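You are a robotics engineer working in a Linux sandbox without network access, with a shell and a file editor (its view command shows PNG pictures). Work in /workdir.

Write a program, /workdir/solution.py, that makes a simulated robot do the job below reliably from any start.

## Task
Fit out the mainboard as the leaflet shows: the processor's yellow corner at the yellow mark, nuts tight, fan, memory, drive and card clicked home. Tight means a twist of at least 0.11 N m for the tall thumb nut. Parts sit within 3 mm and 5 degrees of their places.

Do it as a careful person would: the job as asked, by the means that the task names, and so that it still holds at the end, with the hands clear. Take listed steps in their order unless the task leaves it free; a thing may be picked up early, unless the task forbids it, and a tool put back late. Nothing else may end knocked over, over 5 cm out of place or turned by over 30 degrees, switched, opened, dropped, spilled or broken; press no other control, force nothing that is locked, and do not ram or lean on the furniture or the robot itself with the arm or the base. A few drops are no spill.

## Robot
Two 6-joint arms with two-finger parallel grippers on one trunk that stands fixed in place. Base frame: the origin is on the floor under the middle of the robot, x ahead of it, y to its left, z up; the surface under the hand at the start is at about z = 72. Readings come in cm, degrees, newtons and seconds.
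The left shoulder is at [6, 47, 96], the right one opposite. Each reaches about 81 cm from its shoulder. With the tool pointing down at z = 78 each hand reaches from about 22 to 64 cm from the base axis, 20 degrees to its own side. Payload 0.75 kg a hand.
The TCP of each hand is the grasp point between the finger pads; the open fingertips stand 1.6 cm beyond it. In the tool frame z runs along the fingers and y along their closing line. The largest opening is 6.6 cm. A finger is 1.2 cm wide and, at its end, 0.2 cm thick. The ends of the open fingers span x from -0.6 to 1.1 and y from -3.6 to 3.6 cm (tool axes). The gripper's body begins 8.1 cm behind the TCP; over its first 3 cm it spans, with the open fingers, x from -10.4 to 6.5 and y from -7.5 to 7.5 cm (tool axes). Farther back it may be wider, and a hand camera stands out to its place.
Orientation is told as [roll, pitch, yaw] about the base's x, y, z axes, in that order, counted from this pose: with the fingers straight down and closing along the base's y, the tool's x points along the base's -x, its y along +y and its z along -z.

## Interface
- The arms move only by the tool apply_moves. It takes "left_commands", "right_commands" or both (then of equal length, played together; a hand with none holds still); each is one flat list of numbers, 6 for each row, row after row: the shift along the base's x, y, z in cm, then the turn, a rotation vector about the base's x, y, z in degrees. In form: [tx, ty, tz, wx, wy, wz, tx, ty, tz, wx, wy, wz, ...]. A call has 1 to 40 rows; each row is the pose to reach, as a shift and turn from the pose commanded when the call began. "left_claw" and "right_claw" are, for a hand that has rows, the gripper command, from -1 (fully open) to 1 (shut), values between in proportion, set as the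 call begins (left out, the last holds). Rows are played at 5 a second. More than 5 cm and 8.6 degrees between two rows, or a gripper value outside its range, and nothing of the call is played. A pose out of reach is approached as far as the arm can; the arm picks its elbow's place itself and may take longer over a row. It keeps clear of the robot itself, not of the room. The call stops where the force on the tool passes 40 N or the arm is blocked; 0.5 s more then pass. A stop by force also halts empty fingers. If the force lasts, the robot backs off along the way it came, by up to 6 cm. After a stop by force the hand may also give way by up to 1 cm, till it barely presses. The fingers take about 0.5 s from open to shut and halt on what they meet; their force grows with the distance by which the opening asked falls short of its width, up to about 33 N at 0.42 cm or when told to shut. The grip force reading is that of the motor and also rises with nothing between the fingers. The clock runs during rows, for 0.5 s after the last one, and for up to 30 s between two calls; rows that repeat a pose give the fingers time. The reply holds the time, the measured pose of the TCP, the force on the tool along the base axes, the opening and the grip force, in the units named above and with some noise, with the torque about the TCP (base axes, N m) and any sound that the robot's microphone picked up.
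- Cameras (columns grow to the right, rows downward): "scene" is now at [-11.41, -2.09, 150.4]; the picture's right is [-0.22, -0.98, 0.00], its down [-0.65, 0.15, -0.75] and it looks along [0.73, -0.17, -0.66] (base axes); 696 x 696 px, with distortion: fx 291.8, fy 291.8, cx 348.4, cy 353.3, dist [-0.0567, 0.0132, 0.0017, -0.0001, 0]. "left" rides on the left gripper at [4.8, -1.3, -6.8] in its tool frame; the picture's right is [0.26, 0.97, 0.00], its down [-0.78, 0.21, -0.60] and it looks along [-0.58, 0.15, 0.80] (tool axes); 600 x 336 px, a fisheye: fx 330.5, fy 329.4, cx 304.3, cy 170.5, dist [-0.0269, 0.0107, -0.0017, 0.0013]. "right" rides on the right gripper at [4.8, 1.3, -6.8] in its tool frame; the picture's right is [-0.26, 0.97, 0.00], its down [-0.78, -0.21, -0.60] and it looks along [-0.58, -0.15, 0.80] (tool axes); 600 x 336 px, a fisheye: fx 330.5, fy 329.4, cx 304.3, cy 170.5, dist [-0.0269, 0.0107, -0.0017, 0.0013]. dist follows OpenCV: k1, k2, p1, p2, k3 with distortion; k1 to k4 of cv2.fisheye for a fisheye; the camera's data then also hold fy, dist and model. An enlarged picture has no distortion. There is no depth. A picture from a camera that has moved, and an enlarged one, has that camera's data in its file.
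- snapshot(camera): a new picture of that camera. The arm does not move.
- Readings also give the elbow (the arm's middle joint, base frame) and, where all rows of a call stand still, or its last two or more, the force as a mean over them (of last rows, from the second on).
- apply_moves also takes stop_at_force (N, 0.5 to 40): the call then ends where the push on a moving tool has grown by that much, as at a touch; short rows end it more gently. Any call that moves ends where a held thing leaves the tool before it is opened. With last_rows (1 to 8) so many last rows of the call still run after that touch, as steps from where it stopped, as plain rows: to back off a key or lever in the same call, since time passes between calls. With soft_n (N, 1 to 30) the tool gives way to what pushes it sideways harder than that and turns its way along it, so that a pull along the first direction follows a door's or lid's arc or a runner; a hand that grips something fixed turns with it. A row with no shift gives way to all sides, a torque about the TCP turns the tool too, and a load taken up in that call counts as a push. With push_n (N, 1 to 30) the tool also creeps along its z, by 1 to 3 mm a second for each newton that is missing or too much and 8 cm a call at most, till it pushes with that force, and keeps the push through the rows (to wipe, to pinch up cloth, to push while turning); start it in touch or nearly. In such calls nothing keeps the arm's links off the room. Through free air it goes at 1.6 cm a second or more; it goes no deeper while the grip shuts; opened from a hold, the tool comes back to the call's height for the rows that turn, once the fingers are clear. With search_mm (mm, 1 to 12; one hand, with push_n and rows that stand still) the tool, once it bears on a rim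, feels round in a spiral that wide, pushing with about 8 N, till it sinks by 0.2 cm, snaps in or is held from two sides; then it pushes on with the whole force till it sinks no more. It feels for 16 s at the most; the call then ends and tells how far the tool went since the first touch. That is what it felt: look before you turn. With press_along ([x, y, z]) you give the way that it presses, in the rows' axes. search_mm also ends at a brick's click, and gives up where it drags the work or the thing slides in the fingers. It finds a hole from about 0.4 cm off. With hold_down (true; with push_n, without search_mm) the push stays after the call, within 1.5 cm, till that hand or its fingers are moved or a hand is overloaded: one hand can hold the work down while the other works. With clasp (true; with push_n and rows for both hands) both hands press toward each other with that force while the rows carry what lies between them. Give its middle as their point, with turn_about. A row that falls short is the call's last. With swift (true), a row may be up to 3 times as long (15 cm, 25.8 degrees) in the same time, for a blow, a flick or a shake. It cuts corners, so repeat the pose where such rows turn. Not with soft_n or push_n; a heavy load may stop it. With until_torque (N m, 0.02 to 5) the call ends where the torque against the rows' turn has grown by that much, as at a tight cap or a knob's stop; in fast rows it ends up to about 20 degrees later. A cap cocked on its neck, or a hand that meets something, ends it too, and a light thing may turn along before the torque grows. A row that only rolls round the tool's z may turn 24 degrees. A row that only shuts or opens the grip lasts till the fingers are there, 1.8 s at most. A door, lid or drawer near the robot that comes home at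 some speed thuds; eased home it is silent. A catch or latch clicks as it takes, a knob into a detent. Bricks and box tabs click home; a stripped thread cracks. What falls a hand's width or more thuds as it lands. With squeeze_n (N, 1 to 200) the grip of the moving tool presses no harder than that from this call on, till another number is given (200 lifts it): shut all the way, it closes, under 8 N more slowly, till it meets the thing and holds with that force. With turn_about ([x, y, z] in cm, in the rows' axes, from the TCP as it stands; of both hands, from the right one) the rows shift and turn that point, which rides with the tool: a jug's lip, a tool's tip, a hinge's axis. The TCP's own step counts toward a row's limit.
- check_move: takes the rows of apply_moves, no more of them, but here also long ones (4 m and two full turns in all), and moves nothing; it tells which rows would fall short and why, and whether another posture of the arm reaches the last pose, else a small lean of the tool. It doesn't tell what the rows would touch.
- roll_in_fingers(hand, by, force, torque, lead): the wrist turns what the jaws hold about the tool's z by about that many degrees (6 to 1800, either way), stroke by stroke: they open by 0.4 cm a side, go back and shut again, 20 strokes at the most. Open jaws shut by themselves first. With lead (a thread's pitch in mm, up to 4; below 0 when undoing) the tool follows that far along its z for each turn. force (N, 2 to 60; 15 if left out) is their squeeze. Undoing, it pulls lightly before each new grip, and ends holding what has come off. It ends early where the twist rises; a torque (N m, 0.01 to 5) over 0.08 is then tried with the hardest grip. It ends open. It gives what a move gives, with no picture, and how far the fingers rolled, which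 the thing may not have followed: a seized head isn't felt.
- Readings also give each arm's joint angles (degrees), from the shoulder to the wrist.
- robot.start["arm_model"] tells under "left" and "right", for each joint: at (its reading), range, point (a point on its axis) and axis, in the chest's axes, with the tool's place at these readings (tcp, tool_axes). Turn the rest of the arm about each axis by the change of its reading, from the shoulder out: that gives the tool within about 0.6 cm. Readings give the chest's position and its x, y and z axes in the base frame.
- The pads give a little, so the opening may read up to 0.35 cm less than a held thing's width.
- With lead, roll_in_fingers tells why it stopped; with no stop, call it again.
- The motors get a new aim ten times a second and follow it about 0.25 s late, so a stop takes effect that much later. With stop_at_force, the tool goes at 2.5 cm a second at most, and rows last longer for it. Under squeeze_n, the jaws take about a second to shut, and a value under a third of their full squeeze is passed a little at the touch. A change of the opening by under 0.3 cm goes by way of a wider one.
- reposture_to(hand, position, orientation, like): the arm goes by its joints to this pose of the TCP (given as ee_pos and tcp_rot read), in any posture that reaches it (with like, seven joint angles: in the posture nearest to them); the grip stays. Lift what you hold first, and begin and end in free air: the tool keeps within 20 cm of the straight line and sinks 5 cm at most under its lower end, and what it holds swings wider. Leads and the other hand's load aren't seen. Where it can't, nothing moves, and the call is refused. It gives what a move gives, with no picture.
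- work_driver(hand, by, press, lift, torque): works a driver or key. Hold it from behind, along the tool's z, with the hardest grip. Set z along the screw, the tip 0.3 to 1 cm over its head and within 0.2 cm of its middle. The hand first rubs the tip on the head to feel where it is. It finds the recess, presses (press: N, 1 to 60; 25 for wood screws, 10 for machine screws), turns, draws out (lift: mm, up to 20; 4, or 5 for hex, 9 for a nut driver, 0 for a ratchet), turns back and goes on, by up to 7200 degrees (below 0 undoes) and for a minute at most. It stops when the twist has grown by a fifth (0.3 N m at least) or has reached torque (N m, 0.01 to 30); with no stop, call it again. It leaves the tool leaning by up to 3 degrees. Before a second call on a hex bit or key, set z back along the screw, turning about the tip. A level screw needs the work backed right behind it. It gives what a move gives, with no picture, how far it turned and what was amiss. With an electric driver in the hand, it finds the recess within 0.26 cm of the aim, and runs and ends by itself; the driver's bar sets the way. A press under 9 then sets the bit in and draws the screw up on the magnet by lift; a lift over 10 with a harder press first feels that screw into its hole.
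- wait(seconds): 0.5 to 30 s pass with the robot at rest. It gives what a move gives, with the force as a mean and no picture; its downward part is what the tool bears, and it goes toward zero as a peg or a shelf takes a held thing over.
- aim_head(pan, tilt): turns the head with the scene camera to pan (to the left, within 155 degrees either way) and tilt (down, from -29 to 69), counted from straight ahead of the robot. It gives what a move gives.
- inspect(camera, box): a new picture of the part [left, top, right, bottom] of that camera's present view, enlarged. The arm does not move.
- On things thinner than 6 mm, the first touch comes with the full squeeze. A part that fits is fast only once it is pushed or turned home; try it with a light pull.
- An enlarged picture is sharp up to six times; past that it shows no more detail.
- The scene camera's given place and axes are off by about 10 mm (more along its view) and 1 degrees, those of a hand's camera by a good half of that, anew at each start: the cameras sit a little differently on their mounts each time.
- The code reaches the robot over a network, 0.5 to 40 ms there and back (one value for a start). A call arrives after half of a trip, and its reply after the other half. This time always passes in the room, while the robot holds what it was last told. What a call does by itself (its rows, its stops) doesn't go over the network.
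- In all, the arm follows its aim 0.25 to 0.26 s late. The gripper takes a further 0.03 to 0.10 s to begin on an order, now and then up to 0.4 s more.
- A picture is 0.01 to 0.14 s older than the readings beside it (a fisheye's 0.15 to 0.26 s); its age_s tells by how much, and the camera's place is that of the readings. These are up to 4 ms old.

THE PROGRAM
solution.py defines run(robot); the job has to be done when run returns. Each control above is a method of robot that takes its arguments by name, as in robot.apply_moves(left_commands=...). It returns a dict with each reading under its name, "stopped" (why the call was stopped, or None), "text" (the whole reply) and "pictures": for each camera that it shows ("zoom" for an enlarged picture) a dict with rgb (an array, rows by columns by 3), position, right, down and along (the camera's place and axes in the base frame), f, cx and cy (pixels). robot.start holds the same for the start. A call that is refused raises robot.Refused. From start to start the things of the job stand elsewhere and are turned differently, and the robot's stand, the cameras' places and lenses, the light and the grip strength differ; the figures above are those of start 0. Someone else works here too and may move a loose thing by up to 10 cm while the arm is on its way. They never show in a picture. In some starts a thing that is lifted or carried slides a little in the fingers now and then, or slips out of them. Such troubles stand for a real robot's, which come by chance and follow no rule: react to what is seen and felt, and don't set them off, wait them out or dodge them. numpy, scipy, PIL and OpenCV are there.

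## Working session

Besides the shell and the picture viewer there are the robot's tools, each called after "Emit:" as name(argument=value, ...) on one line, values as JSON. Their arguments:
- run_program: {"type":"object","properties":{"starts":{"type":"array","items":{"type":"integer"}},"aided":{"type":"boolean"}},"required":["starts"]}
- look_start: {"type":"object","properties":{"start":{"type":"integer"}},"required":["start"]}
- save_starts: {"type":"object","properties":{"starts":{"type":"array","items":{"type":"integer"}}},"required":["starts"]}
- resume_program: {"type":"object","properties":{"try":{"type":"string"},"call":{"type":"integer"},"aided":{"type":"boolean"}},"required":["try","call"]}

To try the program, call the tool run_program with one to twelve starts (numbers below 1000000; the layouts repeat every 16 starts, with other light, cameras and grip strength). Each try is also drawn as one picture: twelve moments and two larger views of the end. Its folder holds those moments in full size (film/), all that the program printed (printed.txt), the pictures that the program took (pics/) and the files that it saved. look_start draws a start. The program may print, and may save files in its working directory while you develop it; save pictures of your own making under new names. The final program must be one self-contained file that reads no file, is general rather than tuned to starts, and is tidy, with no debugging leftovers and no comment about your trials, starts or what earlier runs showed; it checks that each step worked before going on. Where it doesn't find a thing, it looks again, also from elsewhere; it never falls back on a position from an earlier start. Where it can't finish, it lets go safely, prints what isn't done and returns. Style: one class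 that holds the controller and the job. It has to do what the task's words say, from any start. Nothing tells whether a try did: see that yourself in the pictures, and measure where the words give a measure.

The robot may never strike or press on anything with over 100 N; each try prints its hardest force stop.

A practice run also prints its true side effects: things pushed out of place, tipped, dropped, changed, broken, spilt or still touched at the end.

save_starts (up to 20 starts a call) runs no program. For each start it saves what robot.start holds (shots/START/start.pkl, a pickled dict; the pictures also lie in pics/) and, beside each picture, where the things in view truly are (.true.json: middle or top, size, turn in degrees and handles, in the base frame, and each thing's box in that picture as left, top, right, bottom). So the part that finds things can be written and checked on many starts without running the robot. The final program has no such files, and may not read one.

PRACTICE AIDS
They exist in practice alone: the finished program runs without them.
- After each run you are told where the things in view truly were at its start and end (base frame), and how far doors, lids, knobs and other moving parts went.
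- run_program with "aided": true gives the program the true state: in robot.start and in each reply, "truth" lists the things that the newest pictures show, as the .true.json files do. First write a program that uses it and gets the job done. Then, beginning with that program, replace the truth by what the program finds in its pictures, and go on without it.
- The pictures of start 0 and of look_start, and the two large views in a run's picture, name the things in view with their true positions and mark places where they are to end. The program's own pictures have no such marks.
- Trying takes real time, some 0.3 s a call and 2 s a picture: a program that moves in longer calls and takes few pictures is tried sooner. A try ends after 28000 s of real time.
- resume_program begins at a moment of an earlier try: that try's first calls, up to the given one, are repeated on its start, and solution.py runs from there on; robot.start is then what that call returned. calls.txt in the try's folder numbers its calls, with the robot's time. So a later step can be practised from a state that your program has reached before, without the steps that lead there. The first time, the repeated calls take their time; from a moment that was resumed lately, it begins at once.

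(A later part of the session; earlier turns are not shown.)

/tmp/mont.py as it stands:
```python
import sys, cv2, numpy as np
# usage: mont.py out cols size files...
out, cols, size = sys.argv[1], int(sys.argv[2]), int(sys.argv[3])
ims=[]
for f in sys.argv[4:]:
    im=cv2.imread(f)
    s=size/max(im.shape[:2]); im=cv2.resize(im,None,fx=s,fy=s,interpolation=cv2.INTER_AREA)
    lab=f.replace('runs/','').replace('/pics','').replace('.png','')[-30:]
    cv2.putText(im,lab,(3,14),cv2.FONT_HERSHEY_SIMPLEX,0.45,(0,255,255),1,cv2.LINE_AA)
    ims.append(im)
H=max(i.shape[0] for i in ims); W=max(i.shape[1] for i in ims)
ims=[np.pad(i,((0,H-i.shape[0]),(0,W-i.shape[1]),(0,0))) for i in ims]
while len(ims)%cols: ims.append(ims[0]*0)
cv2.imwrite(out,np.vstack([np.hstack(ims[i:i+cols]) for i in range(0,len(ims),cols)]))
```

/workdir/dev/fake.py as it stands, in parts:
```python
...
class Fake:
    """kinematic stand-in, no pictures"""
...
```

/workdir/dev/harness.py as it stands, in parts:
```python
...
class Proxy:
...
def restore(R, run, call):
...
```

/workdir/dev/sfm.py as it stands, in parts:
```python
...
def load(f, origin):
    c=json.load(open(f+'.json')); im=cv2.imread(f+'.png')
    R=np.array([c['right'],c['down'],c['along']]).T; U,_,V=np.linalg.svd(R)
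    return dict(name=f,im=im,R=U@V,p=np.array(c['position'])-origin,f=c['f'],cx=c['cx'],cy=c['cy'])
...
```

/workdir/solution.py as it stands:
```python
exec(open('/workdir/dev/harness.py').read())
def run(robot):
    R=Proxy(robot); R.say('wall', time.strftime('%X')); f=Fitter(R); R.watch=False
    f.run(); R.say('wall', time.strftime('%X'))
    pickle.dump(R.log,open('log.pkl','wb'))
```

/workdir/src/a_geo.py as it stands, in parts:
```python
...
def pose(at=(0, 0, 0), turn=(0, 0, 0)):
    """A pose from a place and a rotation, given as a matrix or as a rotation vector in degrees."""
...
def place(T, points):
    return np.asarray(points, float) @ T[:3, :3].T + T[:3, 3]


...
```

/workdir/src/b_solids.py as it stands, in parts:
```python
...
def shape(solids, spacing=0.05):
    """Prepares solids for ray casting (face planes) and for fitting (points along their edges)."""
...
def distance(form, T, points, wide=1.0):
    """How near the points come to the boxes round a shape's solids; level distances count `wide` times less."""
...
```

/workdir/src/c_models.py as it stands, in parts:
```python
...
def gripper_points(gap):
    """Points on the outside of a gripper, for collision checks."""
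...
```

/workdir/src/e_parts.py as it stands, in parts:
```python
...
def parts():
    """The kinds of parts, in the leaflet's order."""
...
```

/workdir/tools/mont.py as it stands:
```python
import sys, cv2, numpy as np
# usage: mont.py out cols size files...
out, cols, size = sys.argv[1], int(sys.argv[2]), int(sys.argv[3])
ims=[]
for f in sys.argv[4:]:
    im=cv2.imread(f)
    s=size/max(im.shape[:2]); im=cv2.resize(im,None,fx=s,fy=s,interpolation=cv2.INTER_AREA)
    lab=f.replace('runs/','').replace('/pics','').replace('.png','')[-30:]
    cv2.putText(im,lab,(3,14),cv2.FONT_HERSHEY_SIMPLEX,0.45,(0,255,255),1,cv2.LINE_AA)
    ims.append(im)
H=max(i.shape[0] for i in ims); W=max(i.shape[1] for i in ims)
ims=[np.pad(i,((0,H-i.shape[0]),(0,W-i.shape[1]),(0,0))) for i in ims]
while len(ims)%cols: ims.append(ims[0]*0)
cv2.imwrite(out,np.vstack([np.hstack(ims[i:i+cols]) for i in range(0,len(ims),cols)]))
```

```bash
cd /workdir; for d in runs/0*; do echo $d first=$(ls -tr --time-style=full-iso -l $d/pics 2>/dev/null | sed -n 2p | awk '{print substr($7,1,8)}') sol=$(stat -c %y $d/solution.py 2>/dev/null | cut -c12-19) end=$(stat -c %y $d/printed.txt | cut -c12-19) $(grep -h wall $d/log.txt 2>/dev/null | tr '\n' ' ') $(tail -1 $d/calls.txt); done; nproc
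```

```text
runs/002_start0 first=00:00:00 sol=19:16:43 end=19:16:46 6 0.2 s inspect
runs/003_start1 first=00:00:00 sol=19:21:06 end=19:21:16 5 3.0 s inspect
runs/003_start10 first=00:00:00 sol=19:21:47 end=19:21:56 5 3.1 s inspect
runs/003_start11 first=00:00:00 sol=19:21:04 end=19:21:14 5 3.0 s inspect
runs/003_start14 first=00:00:00 sol=19:20:23 end=19:20:33 5 3.1 s inspect
runs/003_start15 first=00:00:00 sol=19:21:47 end=19:21:56 5 3.1 s inspect
runs/003_start2 first=00:00:00 sol=19:21:50 end=19:21:58 5 3.0 s inspect
runs/003_start4 first=00:00:00 sol=19:21:05 end=19:21:15 5 3.0 s inspect
runs/003_start5 first=00:00:00 sol=19:20:23 end=19:20:33 5 3.1 s inspect
runs/003_start6 first=00:00:00 sol=19:20:22 end=19:20:32 5 3.1 s inspect
runs/003_start7 first=00:00:00 sol=19:21:49 end=19:21:58 5 3.0 s inspect
runs/003_start8 first=00:00:00 sol=19:20:19 end=19:20:29 5 3.1 s inspect
runs/003_start9 first=00:00:00 sol=19:21:04 end=19:21:13 5 3.1 s inspect
runs/004_start3 first=00:00:00 sol=19:25:27 end=19:28:31 120 133.0 s snapshot
runs/005_start12 first=00:00:00 sol=19:47:19 end=19:49:46 80 96.5 s apply_moves
runs/005_start13 first=00:00:00 sol=19:47:19 end=19:49:55 86 109.3 s snapshot
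runs/006_start3 first=00:00:00 sol=20:01:59 end=20:01:59 83 96.2 s apply_moves
runs/007_start4 first=00:00:00 sol=20:04:14 end=20:04:14 83 95.5 s apply_moves
runs/008_start12 first=00:00:00 sol=20:12:55 end=20:12:56 87 169.3 s apply_moves
runs/009_start7 first=00:00:00 sol=22:03:46 end=22:03:46 70 110.1 s inspect
runs/010_start7 first=00:00:00 sol=22:17:42 end=22:17:43 60 110.6 s inspect
runs/011_start7 first=00:00:00 sol=22:24:01 end=22:24:02 113 127.5 s apply_moves
runs/012_start12 first=00:00:00 sol=22:30:43 end=22:30:43 38 84.4 s snapshot
runs/013_start12 first=00:00:00 sol=23:03:11 end=23:03:12 17 44.6 s apply_moves
runs/014_start3 first=00:00:00 sol=23:06:13 end=23:06:14 42 88.2 s inspect
runs/015_start3 first=00:00:00 sol=23:10:51 end=23:13:12 55 109.2 s apply_moves
runs/016_start3 first=00:00:00 sol=23:14:30 end=23:14:31 65 143.3 s inspect
runs/017_start3 first=00:00:00 sol=23:17:30 end=23:17:31 89 180.2 s inspect
runs/018_start3 first=00:00:00 sol=23:21:39 end=23:21:40 108 318.7 s snapshot
runs/019_start3 first=00:00:00 sol=23:27:53 end=23:27:53 109 224.6 s snapshot
runs/020_start3 first=00:00:00 sol=23:31:07 end=23:31:07 131 296.6 s apply_moves
runs/021_start3 first=00:00:00 sol=23:37:56 end=23:37:57 28 51.2 s apply_moves
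runs/022_start3 first=00:00:00 sol=23:39:52 end=23:39:53 155 365.9 s snapshot
runs/023_start3 first=00:00:00 sol=23:54:49 end=23:54:49 198 402.4 s apply_moves
runs/024_start3 first=00:00:00 sol=00:03:08 end=00:03:08 206 473.3 s snapshot
runs/025_start3 first=00:00:00 sol=00:12:00 end=00:13:04 174 402.9 s apply_moves
runs/026_start3 first=00:00:00 sol=00:16:53 end=00:16:54 225 477.8 s inspect
runs/027_start16 first=00:00:00 sol=00:28:52 end=00:28:53 7 6.1 s inspect
runs/027_start17 first=00:00:00 sol=00:28:15 end=00:28:16 7 5.6 s inspect
runs/027_start18 first=00:00:00 sol=00:28:57 end=00:28:57 7 6.0 s inspect
runs/027_start19 first=00:00:00 sol=00:28:14 end=00:28:15 7 5.6 s inspect
runs/027_start20 first=00:00:00 sol=00:28:15 end=00:28:15 7 5.4 s inspect
runs/027_start21 first=00:00:00 sol=00:28:13 end=00:28:14 7 5.6 s inspect
runs/027_start22 first=00:00:00 sol=00:28:54 end=00:28:55 7 6.0 s inspect
runs/027_start23 first=00:00:00 sol=00:28:55 end=00:28:56 7 5.8 s inspect
runs/028_start24 first=00:00:00 sol=00:35:24 end=00:35:25 7 5.2 s inspect
runs/028_start25 first=00:00:00 sol=00:35:25 end=00:35:26 7 6.0 s inspect
runs/028_start26 first=00:00:00 sol=00:36:05 end=00:36:05 7 4.9 s inspect
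runs/028_start27 first=00:00:00 sol=00:36:02 end=00:36:03 7 5.2 s inspect
runs/028_start28 first=00:00:00 sol=00:35:25 end=00:35:25 7 6.2 s inspect
runs/028_start29 first=00:00:00 sol=00:36:04 end=00:36:04 7 5.4 s inspect
runs/028_start30 first=00:00:00 sol=00:35:25 end=00:35:26 7 5.7 s inspect
runs/028_start31 first=00:00:00 sol=00:36:01 end=00:36:02 7 5.2 s inspect
runs/029_start3 first=00:00:00 sol=01:09:15 end=01:21:56 239 451.1 s inspect
runs/030_start3 first=00:00:00 sol=01:28:04 end=01:34:26 144 284.4 s inspect
runs/031_start3 first=00:00:00 sol=01:40:18 end=01:40:18 434 824.1 s apply_moves
runs/032_start3 first=00:00:00 sol=02:05:23 end=02:05:24 288 489.9 s snapshot
runs/033_start3 first=00:00:00 sol=02:58:21 end=02:58:22 395 527.0 s apply_moves
runs/034_start3 first=00:00:00 sol=03:19:01 end=03:19:02 345 574.5 s inspect
runs/035_start3 first=00:00:00 sol=03:32:43 end=03:41:55 392 567.4 s apply_moves
runs/036_start3 first=00:00:00 sol=03:46:29 end=03:50:50 197 386.6 s inspect
runs/037_start3 first=00:00:00 sol=03:55:35 end=03:55:35 276 444.5 s apply_moves
runs/038_start3 first=00:00:00 sol=04:04:36 end=04:04:37 287 554.3 s snapshot
runs/039_start3 first=00:00:00 sol=04:18:00 end=04:28:52 405 601.7 s apply_moves
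runs/040_start33 first=00:00:00 sol=04:35:19 end=04:38:38 [0 0s] wall 04:35:20 [56 123s] wall 04:38:38 56 122.7 s apply_moves
runs/041_start34 first=00:00:00 sol=04:39:32 end=04:42:43 [0 0s] wall 04:39:32 [62 137s] wall 04:42:43 62 136.6 s apply_moves
runs/042_start43 first=00:00:00 sol=04:43:53 end=05:59:26 [0 0s] wall 04:43:53 [1026 2261s] wall 05:59:26 1026 2260.7 s apply_moves
2
```

```bash
cd /workdir; export OMP_NUM_THREADS=1 OPENBLAS_NUM_THREADS=1; cat > dev/t50.py <<'E'
exec(open('/workdir/dev/fake.py').read().split("if __name__")[0])
os.makedirs('/tmp/fake',exist_ok=True); os.chdir('/tmp/fake')
f=restore(Proxy(Fake(11)),'042',56)
print(f.move.to.round(2)); 
for t in f.things: print(t.kind.name, None if t.pose is None else t.pose[:3,3].round(2))
for r in ('042','039','031'):
    L=pickle.load(open(glob.glob(f'/workdir/runs/{r}*/log.pkl')[0],'rb')); o=[]
    for n,k,x in L:
        if k.get('swift'):
            s='left' if 'left_commands' in k else 'right'
            if k[s+'_claw']<.9:
                z=(Rotation.from_euler('xyz', x[s+'_tcp_rot'], degrees=True).as_matrix()@DOWN)[:,2]; o.append(-z@x[s+'_wrist_torque'])
    if o: print(r,len(o),np.mean(o),np.std(o),np.round(o[:30],2))
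E
python dev/t50.py; grep -h "\] gap" runs/*/log.txt | awk '{print $NF}' | sort -n | uniq -c | tr '\n' ';'; grep -A12 "follow" runs/042*/log.txt | sed -n '1,1p'; grep "^\[5[0-7] " runs/042*/log.txt | cut -c1-220; cat dev/fake.py dev/t41.py
```

```text
[[  0.71  -0.71   0.   -13.  ]
 [  0.71   0.71   0.    13.  ]
 [  0.     0.     1.     1.2 ]
 [  0.     0.     0.     1.  ]]
processor None
heatsink [ 1.85 40.18  1.08]
nut [-12.69  26.32   1.2 ]
nut [-9.67 37.32  1.2 ]
nut [-9.46 21.23  1.2 ]
nut [-7.97 15.42  1.2 ]
fan [ 3.56 19.72  1.2 ]
stick [-10.32 -23.5    1.2 ]
stick [ -5.27 -23.51   1.2 ]
drive [ -7.82 -34.99   1.2 ]
card [ -0.   -33.34   3.38]
042 163 -0.011279317532010202 0.053064828195188464 [ 0.03  0.03 -0.01  0.02  0.04 -0.01  0.05  0.06  0.01  0.03 -0.02  0.07 -0.03  0.06  0.04 -0.03  0.04  0.08  0.02 -0.06  0.03 -0.09 -0.04  0.01  0.07  0.05  0.04  0.05  0.06  0.06]
039 63 0.0018869330276498695 0.06154804354727682 [-0.02 -0.07 -0.02 -0.01  0.01 -0.04 -0.07  0.02  0.03  0.02  0.02 -0.09  0.06  0.05  0.04  0.05  0.06 -0.01 -0.06 -0.03 -0.05  0.04 -0.01 -0.01  0.02  0.09 -0.01  0.05  0.08  0.08]
031 34 -0.004420189940004972 0.030319709084855637 [-0.04 -0.02  0.01 -0.03 -0.05  0.03 -0.04  0.03  0.02 -0.02 -0.04 -0.04  0.01 -0.05  0.02 -0.    0.03 -0.04 -0.02 -0.05 -0.03 -0.01  0.01  0.01  0.06  0.02  0.06 -0.    0.   -0.03]
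      1 22.2;      1 22.4;      3 22.6;      1 22.8;      3 22.9;      3 23.0;      1 23.1;      2 23.2;      2 23.3;      4 23.4;      3 23.5;      1 23.6;      1 25.8;      2 27.7;      1 28.1;      1 28.4;      1 32.4;      1 32.6;      1 32.7;      3 32.8;      2 33.0;      2 33.1;      2 33.2;      2 33.4;      1 33.5;      1 33.8;[9 43s]     follow 0 17 miss [-0.2  -0.11 -0.42] dq [ 0.04  0.12  0.59 -0.   -0.11  0.02] [ 1.   1.  -1.   0.7  1.  -1. ] lag [-0.72 -0.38  0.    0.08  1.2   0.32  4.72]
[50 182s]     follow 0 10 miss [-0.04  0.24 -0.04] dq [-0.11 -0.19  0.45 -0.09 -0.03 -0.09] [-1.  1.  1.  1. -1. -1.] lag [-1.03 -0.01 -0.01 -0.12  1.25  0.33  4.06]
[51 182s] sight processor False [(0.7, 0.35), (0.7, 0.35)] 736 [-0.   -0.01  0.03 -0.43 -0.68  0.08]
[52 185s]     follow 1 2 miss [ 0.28 -0.33  0.77] dq [-0.05 -0.85  0.04  0.15 -0.33 -0.06] [-0.   1.  -1.   1.  -0.3 -1. ] lag [-0.63 -0.04 -0.1  -0.12  1.35  0.33  3.8 ]
[53 187s]     follow 1 2 miss [-0.01 -0.42  0.48] dq [ 0.28 -0.51 -0.02  0.06 -0.31  0.14] [ 0.5  1.  -0.4 -1.   1.   0.6] lag [-0.44 -0.04 -0.12  0.05  1.39  0.33  3.91]
[54 188s]     follow 1 1 miss [-0.15 -0.33  0.31] dq [ 0.32 -0.33 -0.    0.14 -0.09  0.14] [-1.   1.   0.2 -0.6  1.  -1. ] lag [-0.35 -0.04 -0.12  0.09  1.4   0.33  3.94]
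[55 190s]     follow 1 1 miss [-0.15 -0.28  0.28] dq [ 0.2  -0.25 -0.1   0.34  0.11  0.04] [-1.   1.   0.  -1.   0.9 -1. ] lag [-0.31 -0.05 -0.22  0.08  1.41  0.33  3.74]
[56 190s] sight processor False [(0.44, 0.16), (0.69, 0.3)] 684 [  0.02   0.01   0.16  10.   -13.22   0.23]
[56 190s] settled [ 0.13  0.27 -0.45 -9.64 13.14 -0.19]
[56 190s] checkpoint lined
[57 193s] down 1 [-0.01  0.74 -0.85  1.54  0.04 -0.04] [-6.9, 2.0, 15.9]
exec(open('/workdir/dev/harness.py').read())
class Fake:
    """kinematic stand-in, no pictures"""
    Refused=RuntimeError
    def __init__(s,k):
        s.start=pickle.load(open(f'/workdir/shots/{k}/start.pkl','rb')); s.start['truth']=truth_of(k); s.r=dict(s.start); s.r['text']=''; s.r['stopped']=None; s.cmd={h:tool_of(s.r,h) for h in ('left','right')}; s.t=0
    def apply_moves(s,**k):
        n=0
        for h in s.cmd:
            if h+'_commands' in k:
                rows=np.reshape(k[h+'_commands'],(-1,6)); n=len(rows); P=[s.cmd[h]]+[nudge(s.cmd[h],r) for r in rows]
                d=np.array([step_to(b,a) for a,b in zip(P,P[1:])]); m=3 if k.get('swift') else 1
                assert np.linalg.norm(d[:,:3],axis=1).max()<5*m and np.linalg.norm(d[:,3:],axis=1).max()<8.6*m,d
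                s.cmd[h]=P[-1]; s.r[h+'_ee_pos']=P[-1][:3,3]; s.r[h+'_tcp_rot']=Rotation.from_matrix(P[-1][:3,:3]@DOWN).as_euler('xyz',degrees=True)
        s.t+=n*.2+.5; s.r['time_s']=s.t; return dict(s.r)
    def reposture_to(s,**k): return dict(s.r)
    def snapshot(s,camera): return dict(pictures={camera:s.start['pictures'][camera]|dict(rgb=np.zeros((336,600,3)))})
    def inspect(s,camera,box): return dict(pictures={'zoom':s.start['pictures'][camera]|dict(rgb=np.zeros((336,600,3)))})
if __name__=='__main__':
    os.makedirs('/tmp/fake',exist_ok=True); os.chdir('/tmp/fake'); exec(open('/workdir/solution.py').read()); r=Fake(int(sys.argv[1])); run(r); print(r.t)
exec(open('/workdir/dev/fake.py').read().split("if __name__")[0])
os.makedirs('/tmp/fake',exist_ok=True); os.chdir('/tmp/fake')
for k in map(int,sys.argv[1:]):
    f=aided_start(Proxy(Fake(k))); f.say=lambda *a: print('   ',*a,end='')
    K=f.kinds; T=f.things
    T[0].pose=K[0].places[0]; T[1].pose=K[1].places[0]
    for i,goal in enumerate(K[2].places):
        t=T[2+i]; t.pose=shifted(goal,-.43*Z); f.move=Record(hand=f.left); t0=time.time(); print(k,i,end='')
        for h,s in ((3.2,161),(3.2,70),(3.2,40),(2.4,20)):
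            try: f.stance(t,h,s)
            except RuntimeError: print('    NONE',end='')
        print('  ',round(time.time()-t0,1))
```

```bash
cd /workdir; ls runs/042*/pics/*.png | sed -n '8,34p' | xargs -n1 basename | tr '\n' ' '; D=$(ls -d runs/042*); python tools/mont.py /tmp/m.jpg 3 500 $D/ov_0043.jpg $D/ov_0051.jpg $D/ov_0056.jpg $D/ov_0061.jpg $D/ov_0064.jpg $D/ov_0022.jpg
```

```text
009_right.png 012_right.png 013_right.png 016_right.png 017_left.png 022_left.png 023_left.png 026_left.png 028_left.png 031_zoom.png 036_zoom.png 045_zoom.png 046_zoom.png 047_zoom.png 048_zoom.png 052_right.png 056_left.png 059_zoom.png 063_zoom.png 066_zoom.png 071_zoom.png 077_zoom.png 081_right.png 084_zoom.png 088_zoom.png 090_zoom.png 093_zoom.png 
```

View /tmp/m.jpg

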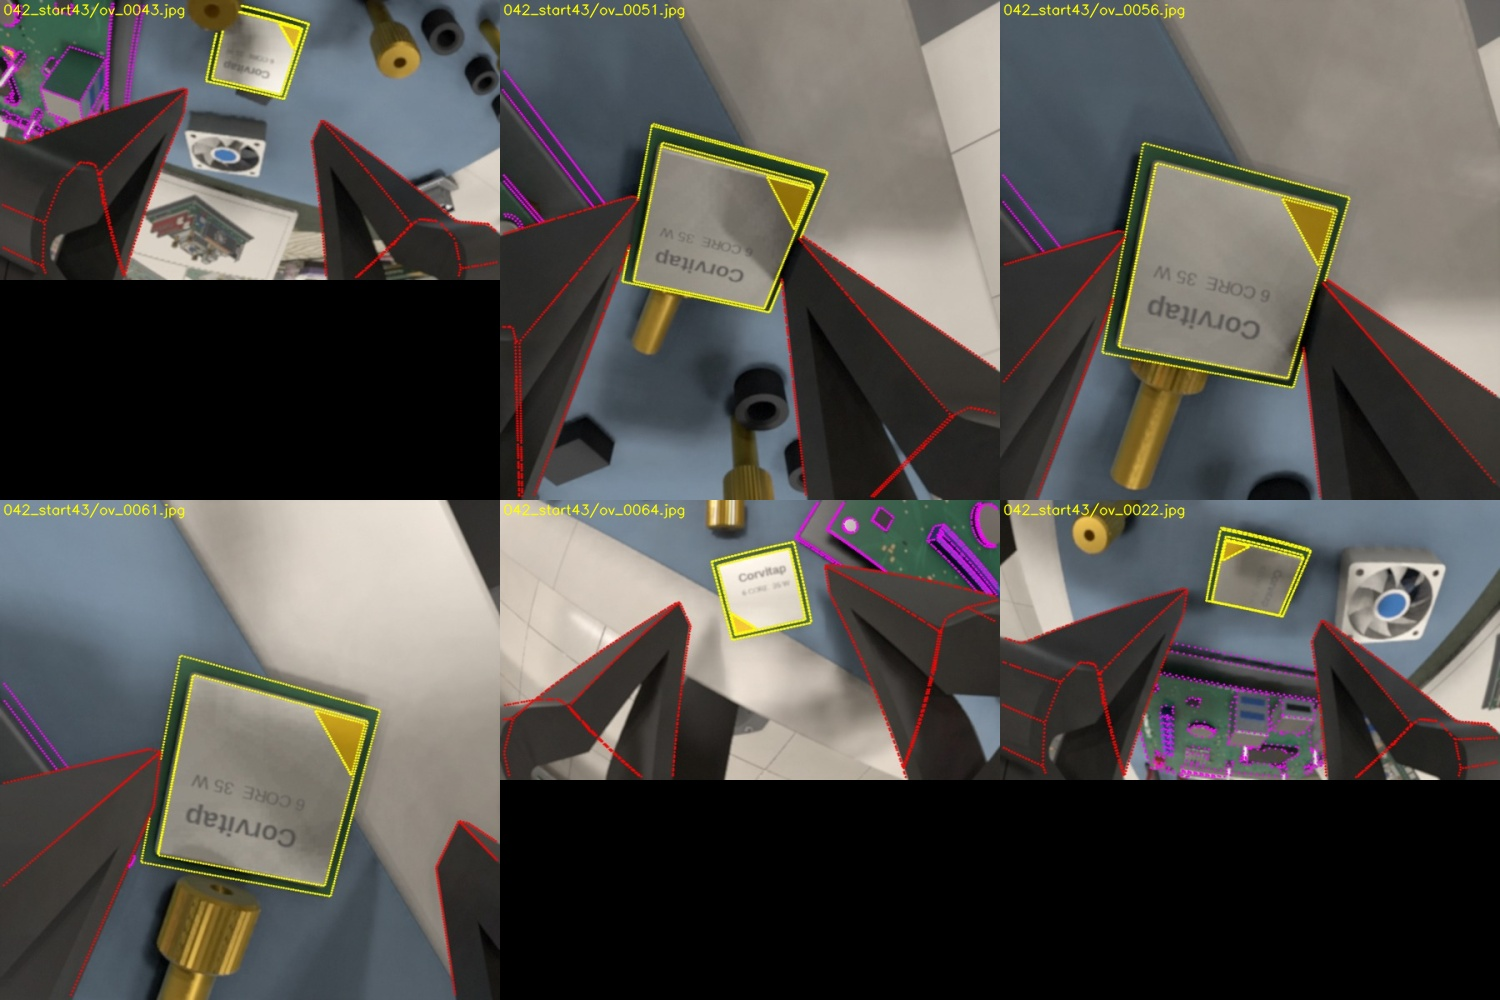

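```bash
cd /workdir; export OMP_NUM_THREADS=1 OPENBLAS_NUM_THREADS=1; cat > dev/t50.py <<'E'
exec(open('/workdir/dev/fake.py').read().split("if __name__")[0])
D=glob.glob('/workdir/runs/042*')[0]
L=pickle.load(open(D+'/log.pkl','rb'))
for n in (46,48,50):
    print(n,L[n-1][0],np.reshape(L[n-1][1]['left_commands'],(-1,6)).round(1), L[n-1][2]['left_force'])
for n in (45,49,51):
    v,k,T,prior,others,tools=pickle.load(open(D+f'/view_{n:04d}.pkl','rb'))
    print(n,T[:3,3].round(2),[(t[0][:3,3].round(2),t[0][:3,1].round(2),t[1]) for t in tools])
    nut=[o[1] for o in others if o[0]=='nut'][3]
    print('   clear',distance(shape(globals()['nut']()) if False else parts()[2].form,nut,place(tools[0][0],gripper_points(tools[0][1]))))
E
python dev/t50.py; D=$(ls -d runs/042*); python tools/mont.py /tmp/m.jpg 2 600 $D/ov_0045.jpg $D/ov_0049.jpg
```

```text
46 apply_moves [[-0.3  0.6 -1.3  1.2  1.1  0.2]
 [-0.2  0.6 -2.   0.8  1.   0.1]
 [-0.2  0.6 -2.6  0.4  0.9 -0.1]
 [-0.1  0.6 -3.2  0.   0.8 -0.3]
 [-0.1  0.6 -3.2  0.   0.8 -0.3]
 [-0.1  0.6 -3.2  0.   0.8 -0.3]
 [-0.1  0.6 -3.2  0.   0.8 -0.3]
 [ 0.2  0.1 -1.8 -1.1 -0.1 -0.5]] [4.3, -3.8, -1.3]
48 apply_moves [[ 0.2 -0.3  1.1 -0.7 -0.9 -0.2]
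 [ 0.2 -0.2  1.7 -0.7 -0.9 -0.2]
 [ 0.2 -0.2  2.3 -0.7 -0.9 -0.3]
 [ 0.2 -0.2  3.  -0.8 -0.9 -0.3]
 [ 0.4 -0.5  4.  -1.3 -1.4 -0.3]
 [ 0.4 -0.5  4.  -1.3 -1.4 -0.3]
 [ 0.4 -0.5  4.  -1.3 -1.4 -0.3]
 [ 0.4 -0.5  4.  -1.3 -1.4 -0.3]
 [ 0.1 -0.1  2.5 -0.2 -0.4 -0.2]] [-1.7, 1.2, -1.5]
50 apply_moves [[  0.2  -0.5   2.8  -1.2  -1.1  -0.3]
 [ -1.1  -0.4   0.2  -1.6   3.6   5. ]
 [ -2.2  -0.9   0.   -3.6   6.9   9.8]
 [ -3.2  -1.4  -0.1  -5.5  10.3  14.6]
 [ -4.3  -2.1  -0.1  -7.3  13.8  19.3]
 [ -5.5  -2.8  -0.   -8.9  17.5  23.8]
 [ -6.6  -3.5   0.1 -10.4  21.3  28.2]
 [ -7.8  -4.3   0.4 -11.7  25.1  32.5]
 [ -7.8  -3.9  -1.4 -11.3  25.3  32.6]
 [ -7.8  -3.9  -2.9 -11.3  25.3  32.6]
 [ -7.8  -3.9  -2.9 -11.3  25.3  32.6]
 [ -7.8  -3.9  -2.9 -11.3  25.3  32.6]
 [ -7.8  -3.9  -2.9 -11.3  25.3  32.6]
 [ -7.5  -4.4  -1.6 -12.6  24.7  32.2]] [-2.3, 3.6, -0.5]
45 [-5.04 17.96  2.2 ] [(array([-5.38, 17.91,  5.62]), array([-0.21,  0.98, -0.01]), 4.95)]Traceback (most recent call last):
  File "/workdir/dev/t50.py", line 10, in <module>
    print('   clear',distance(shape(globals()['nut']()) if False else parts()[2].form,nut,place(tools[0][0],gripper_points(tools[0][1]))))
                                                                      ~~~~~^^
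  File "/workdir/src/e_parts.py", line 49, in parts
    part('nut', nut(), 24, pedestal, [cooler + (x, y, .45 + SCREW_TRAVEL) for x, y in square(*STUDS)], .5, .3,
                ~~~^^
TypeError: 'numpy.ndarray' object is not callable
```

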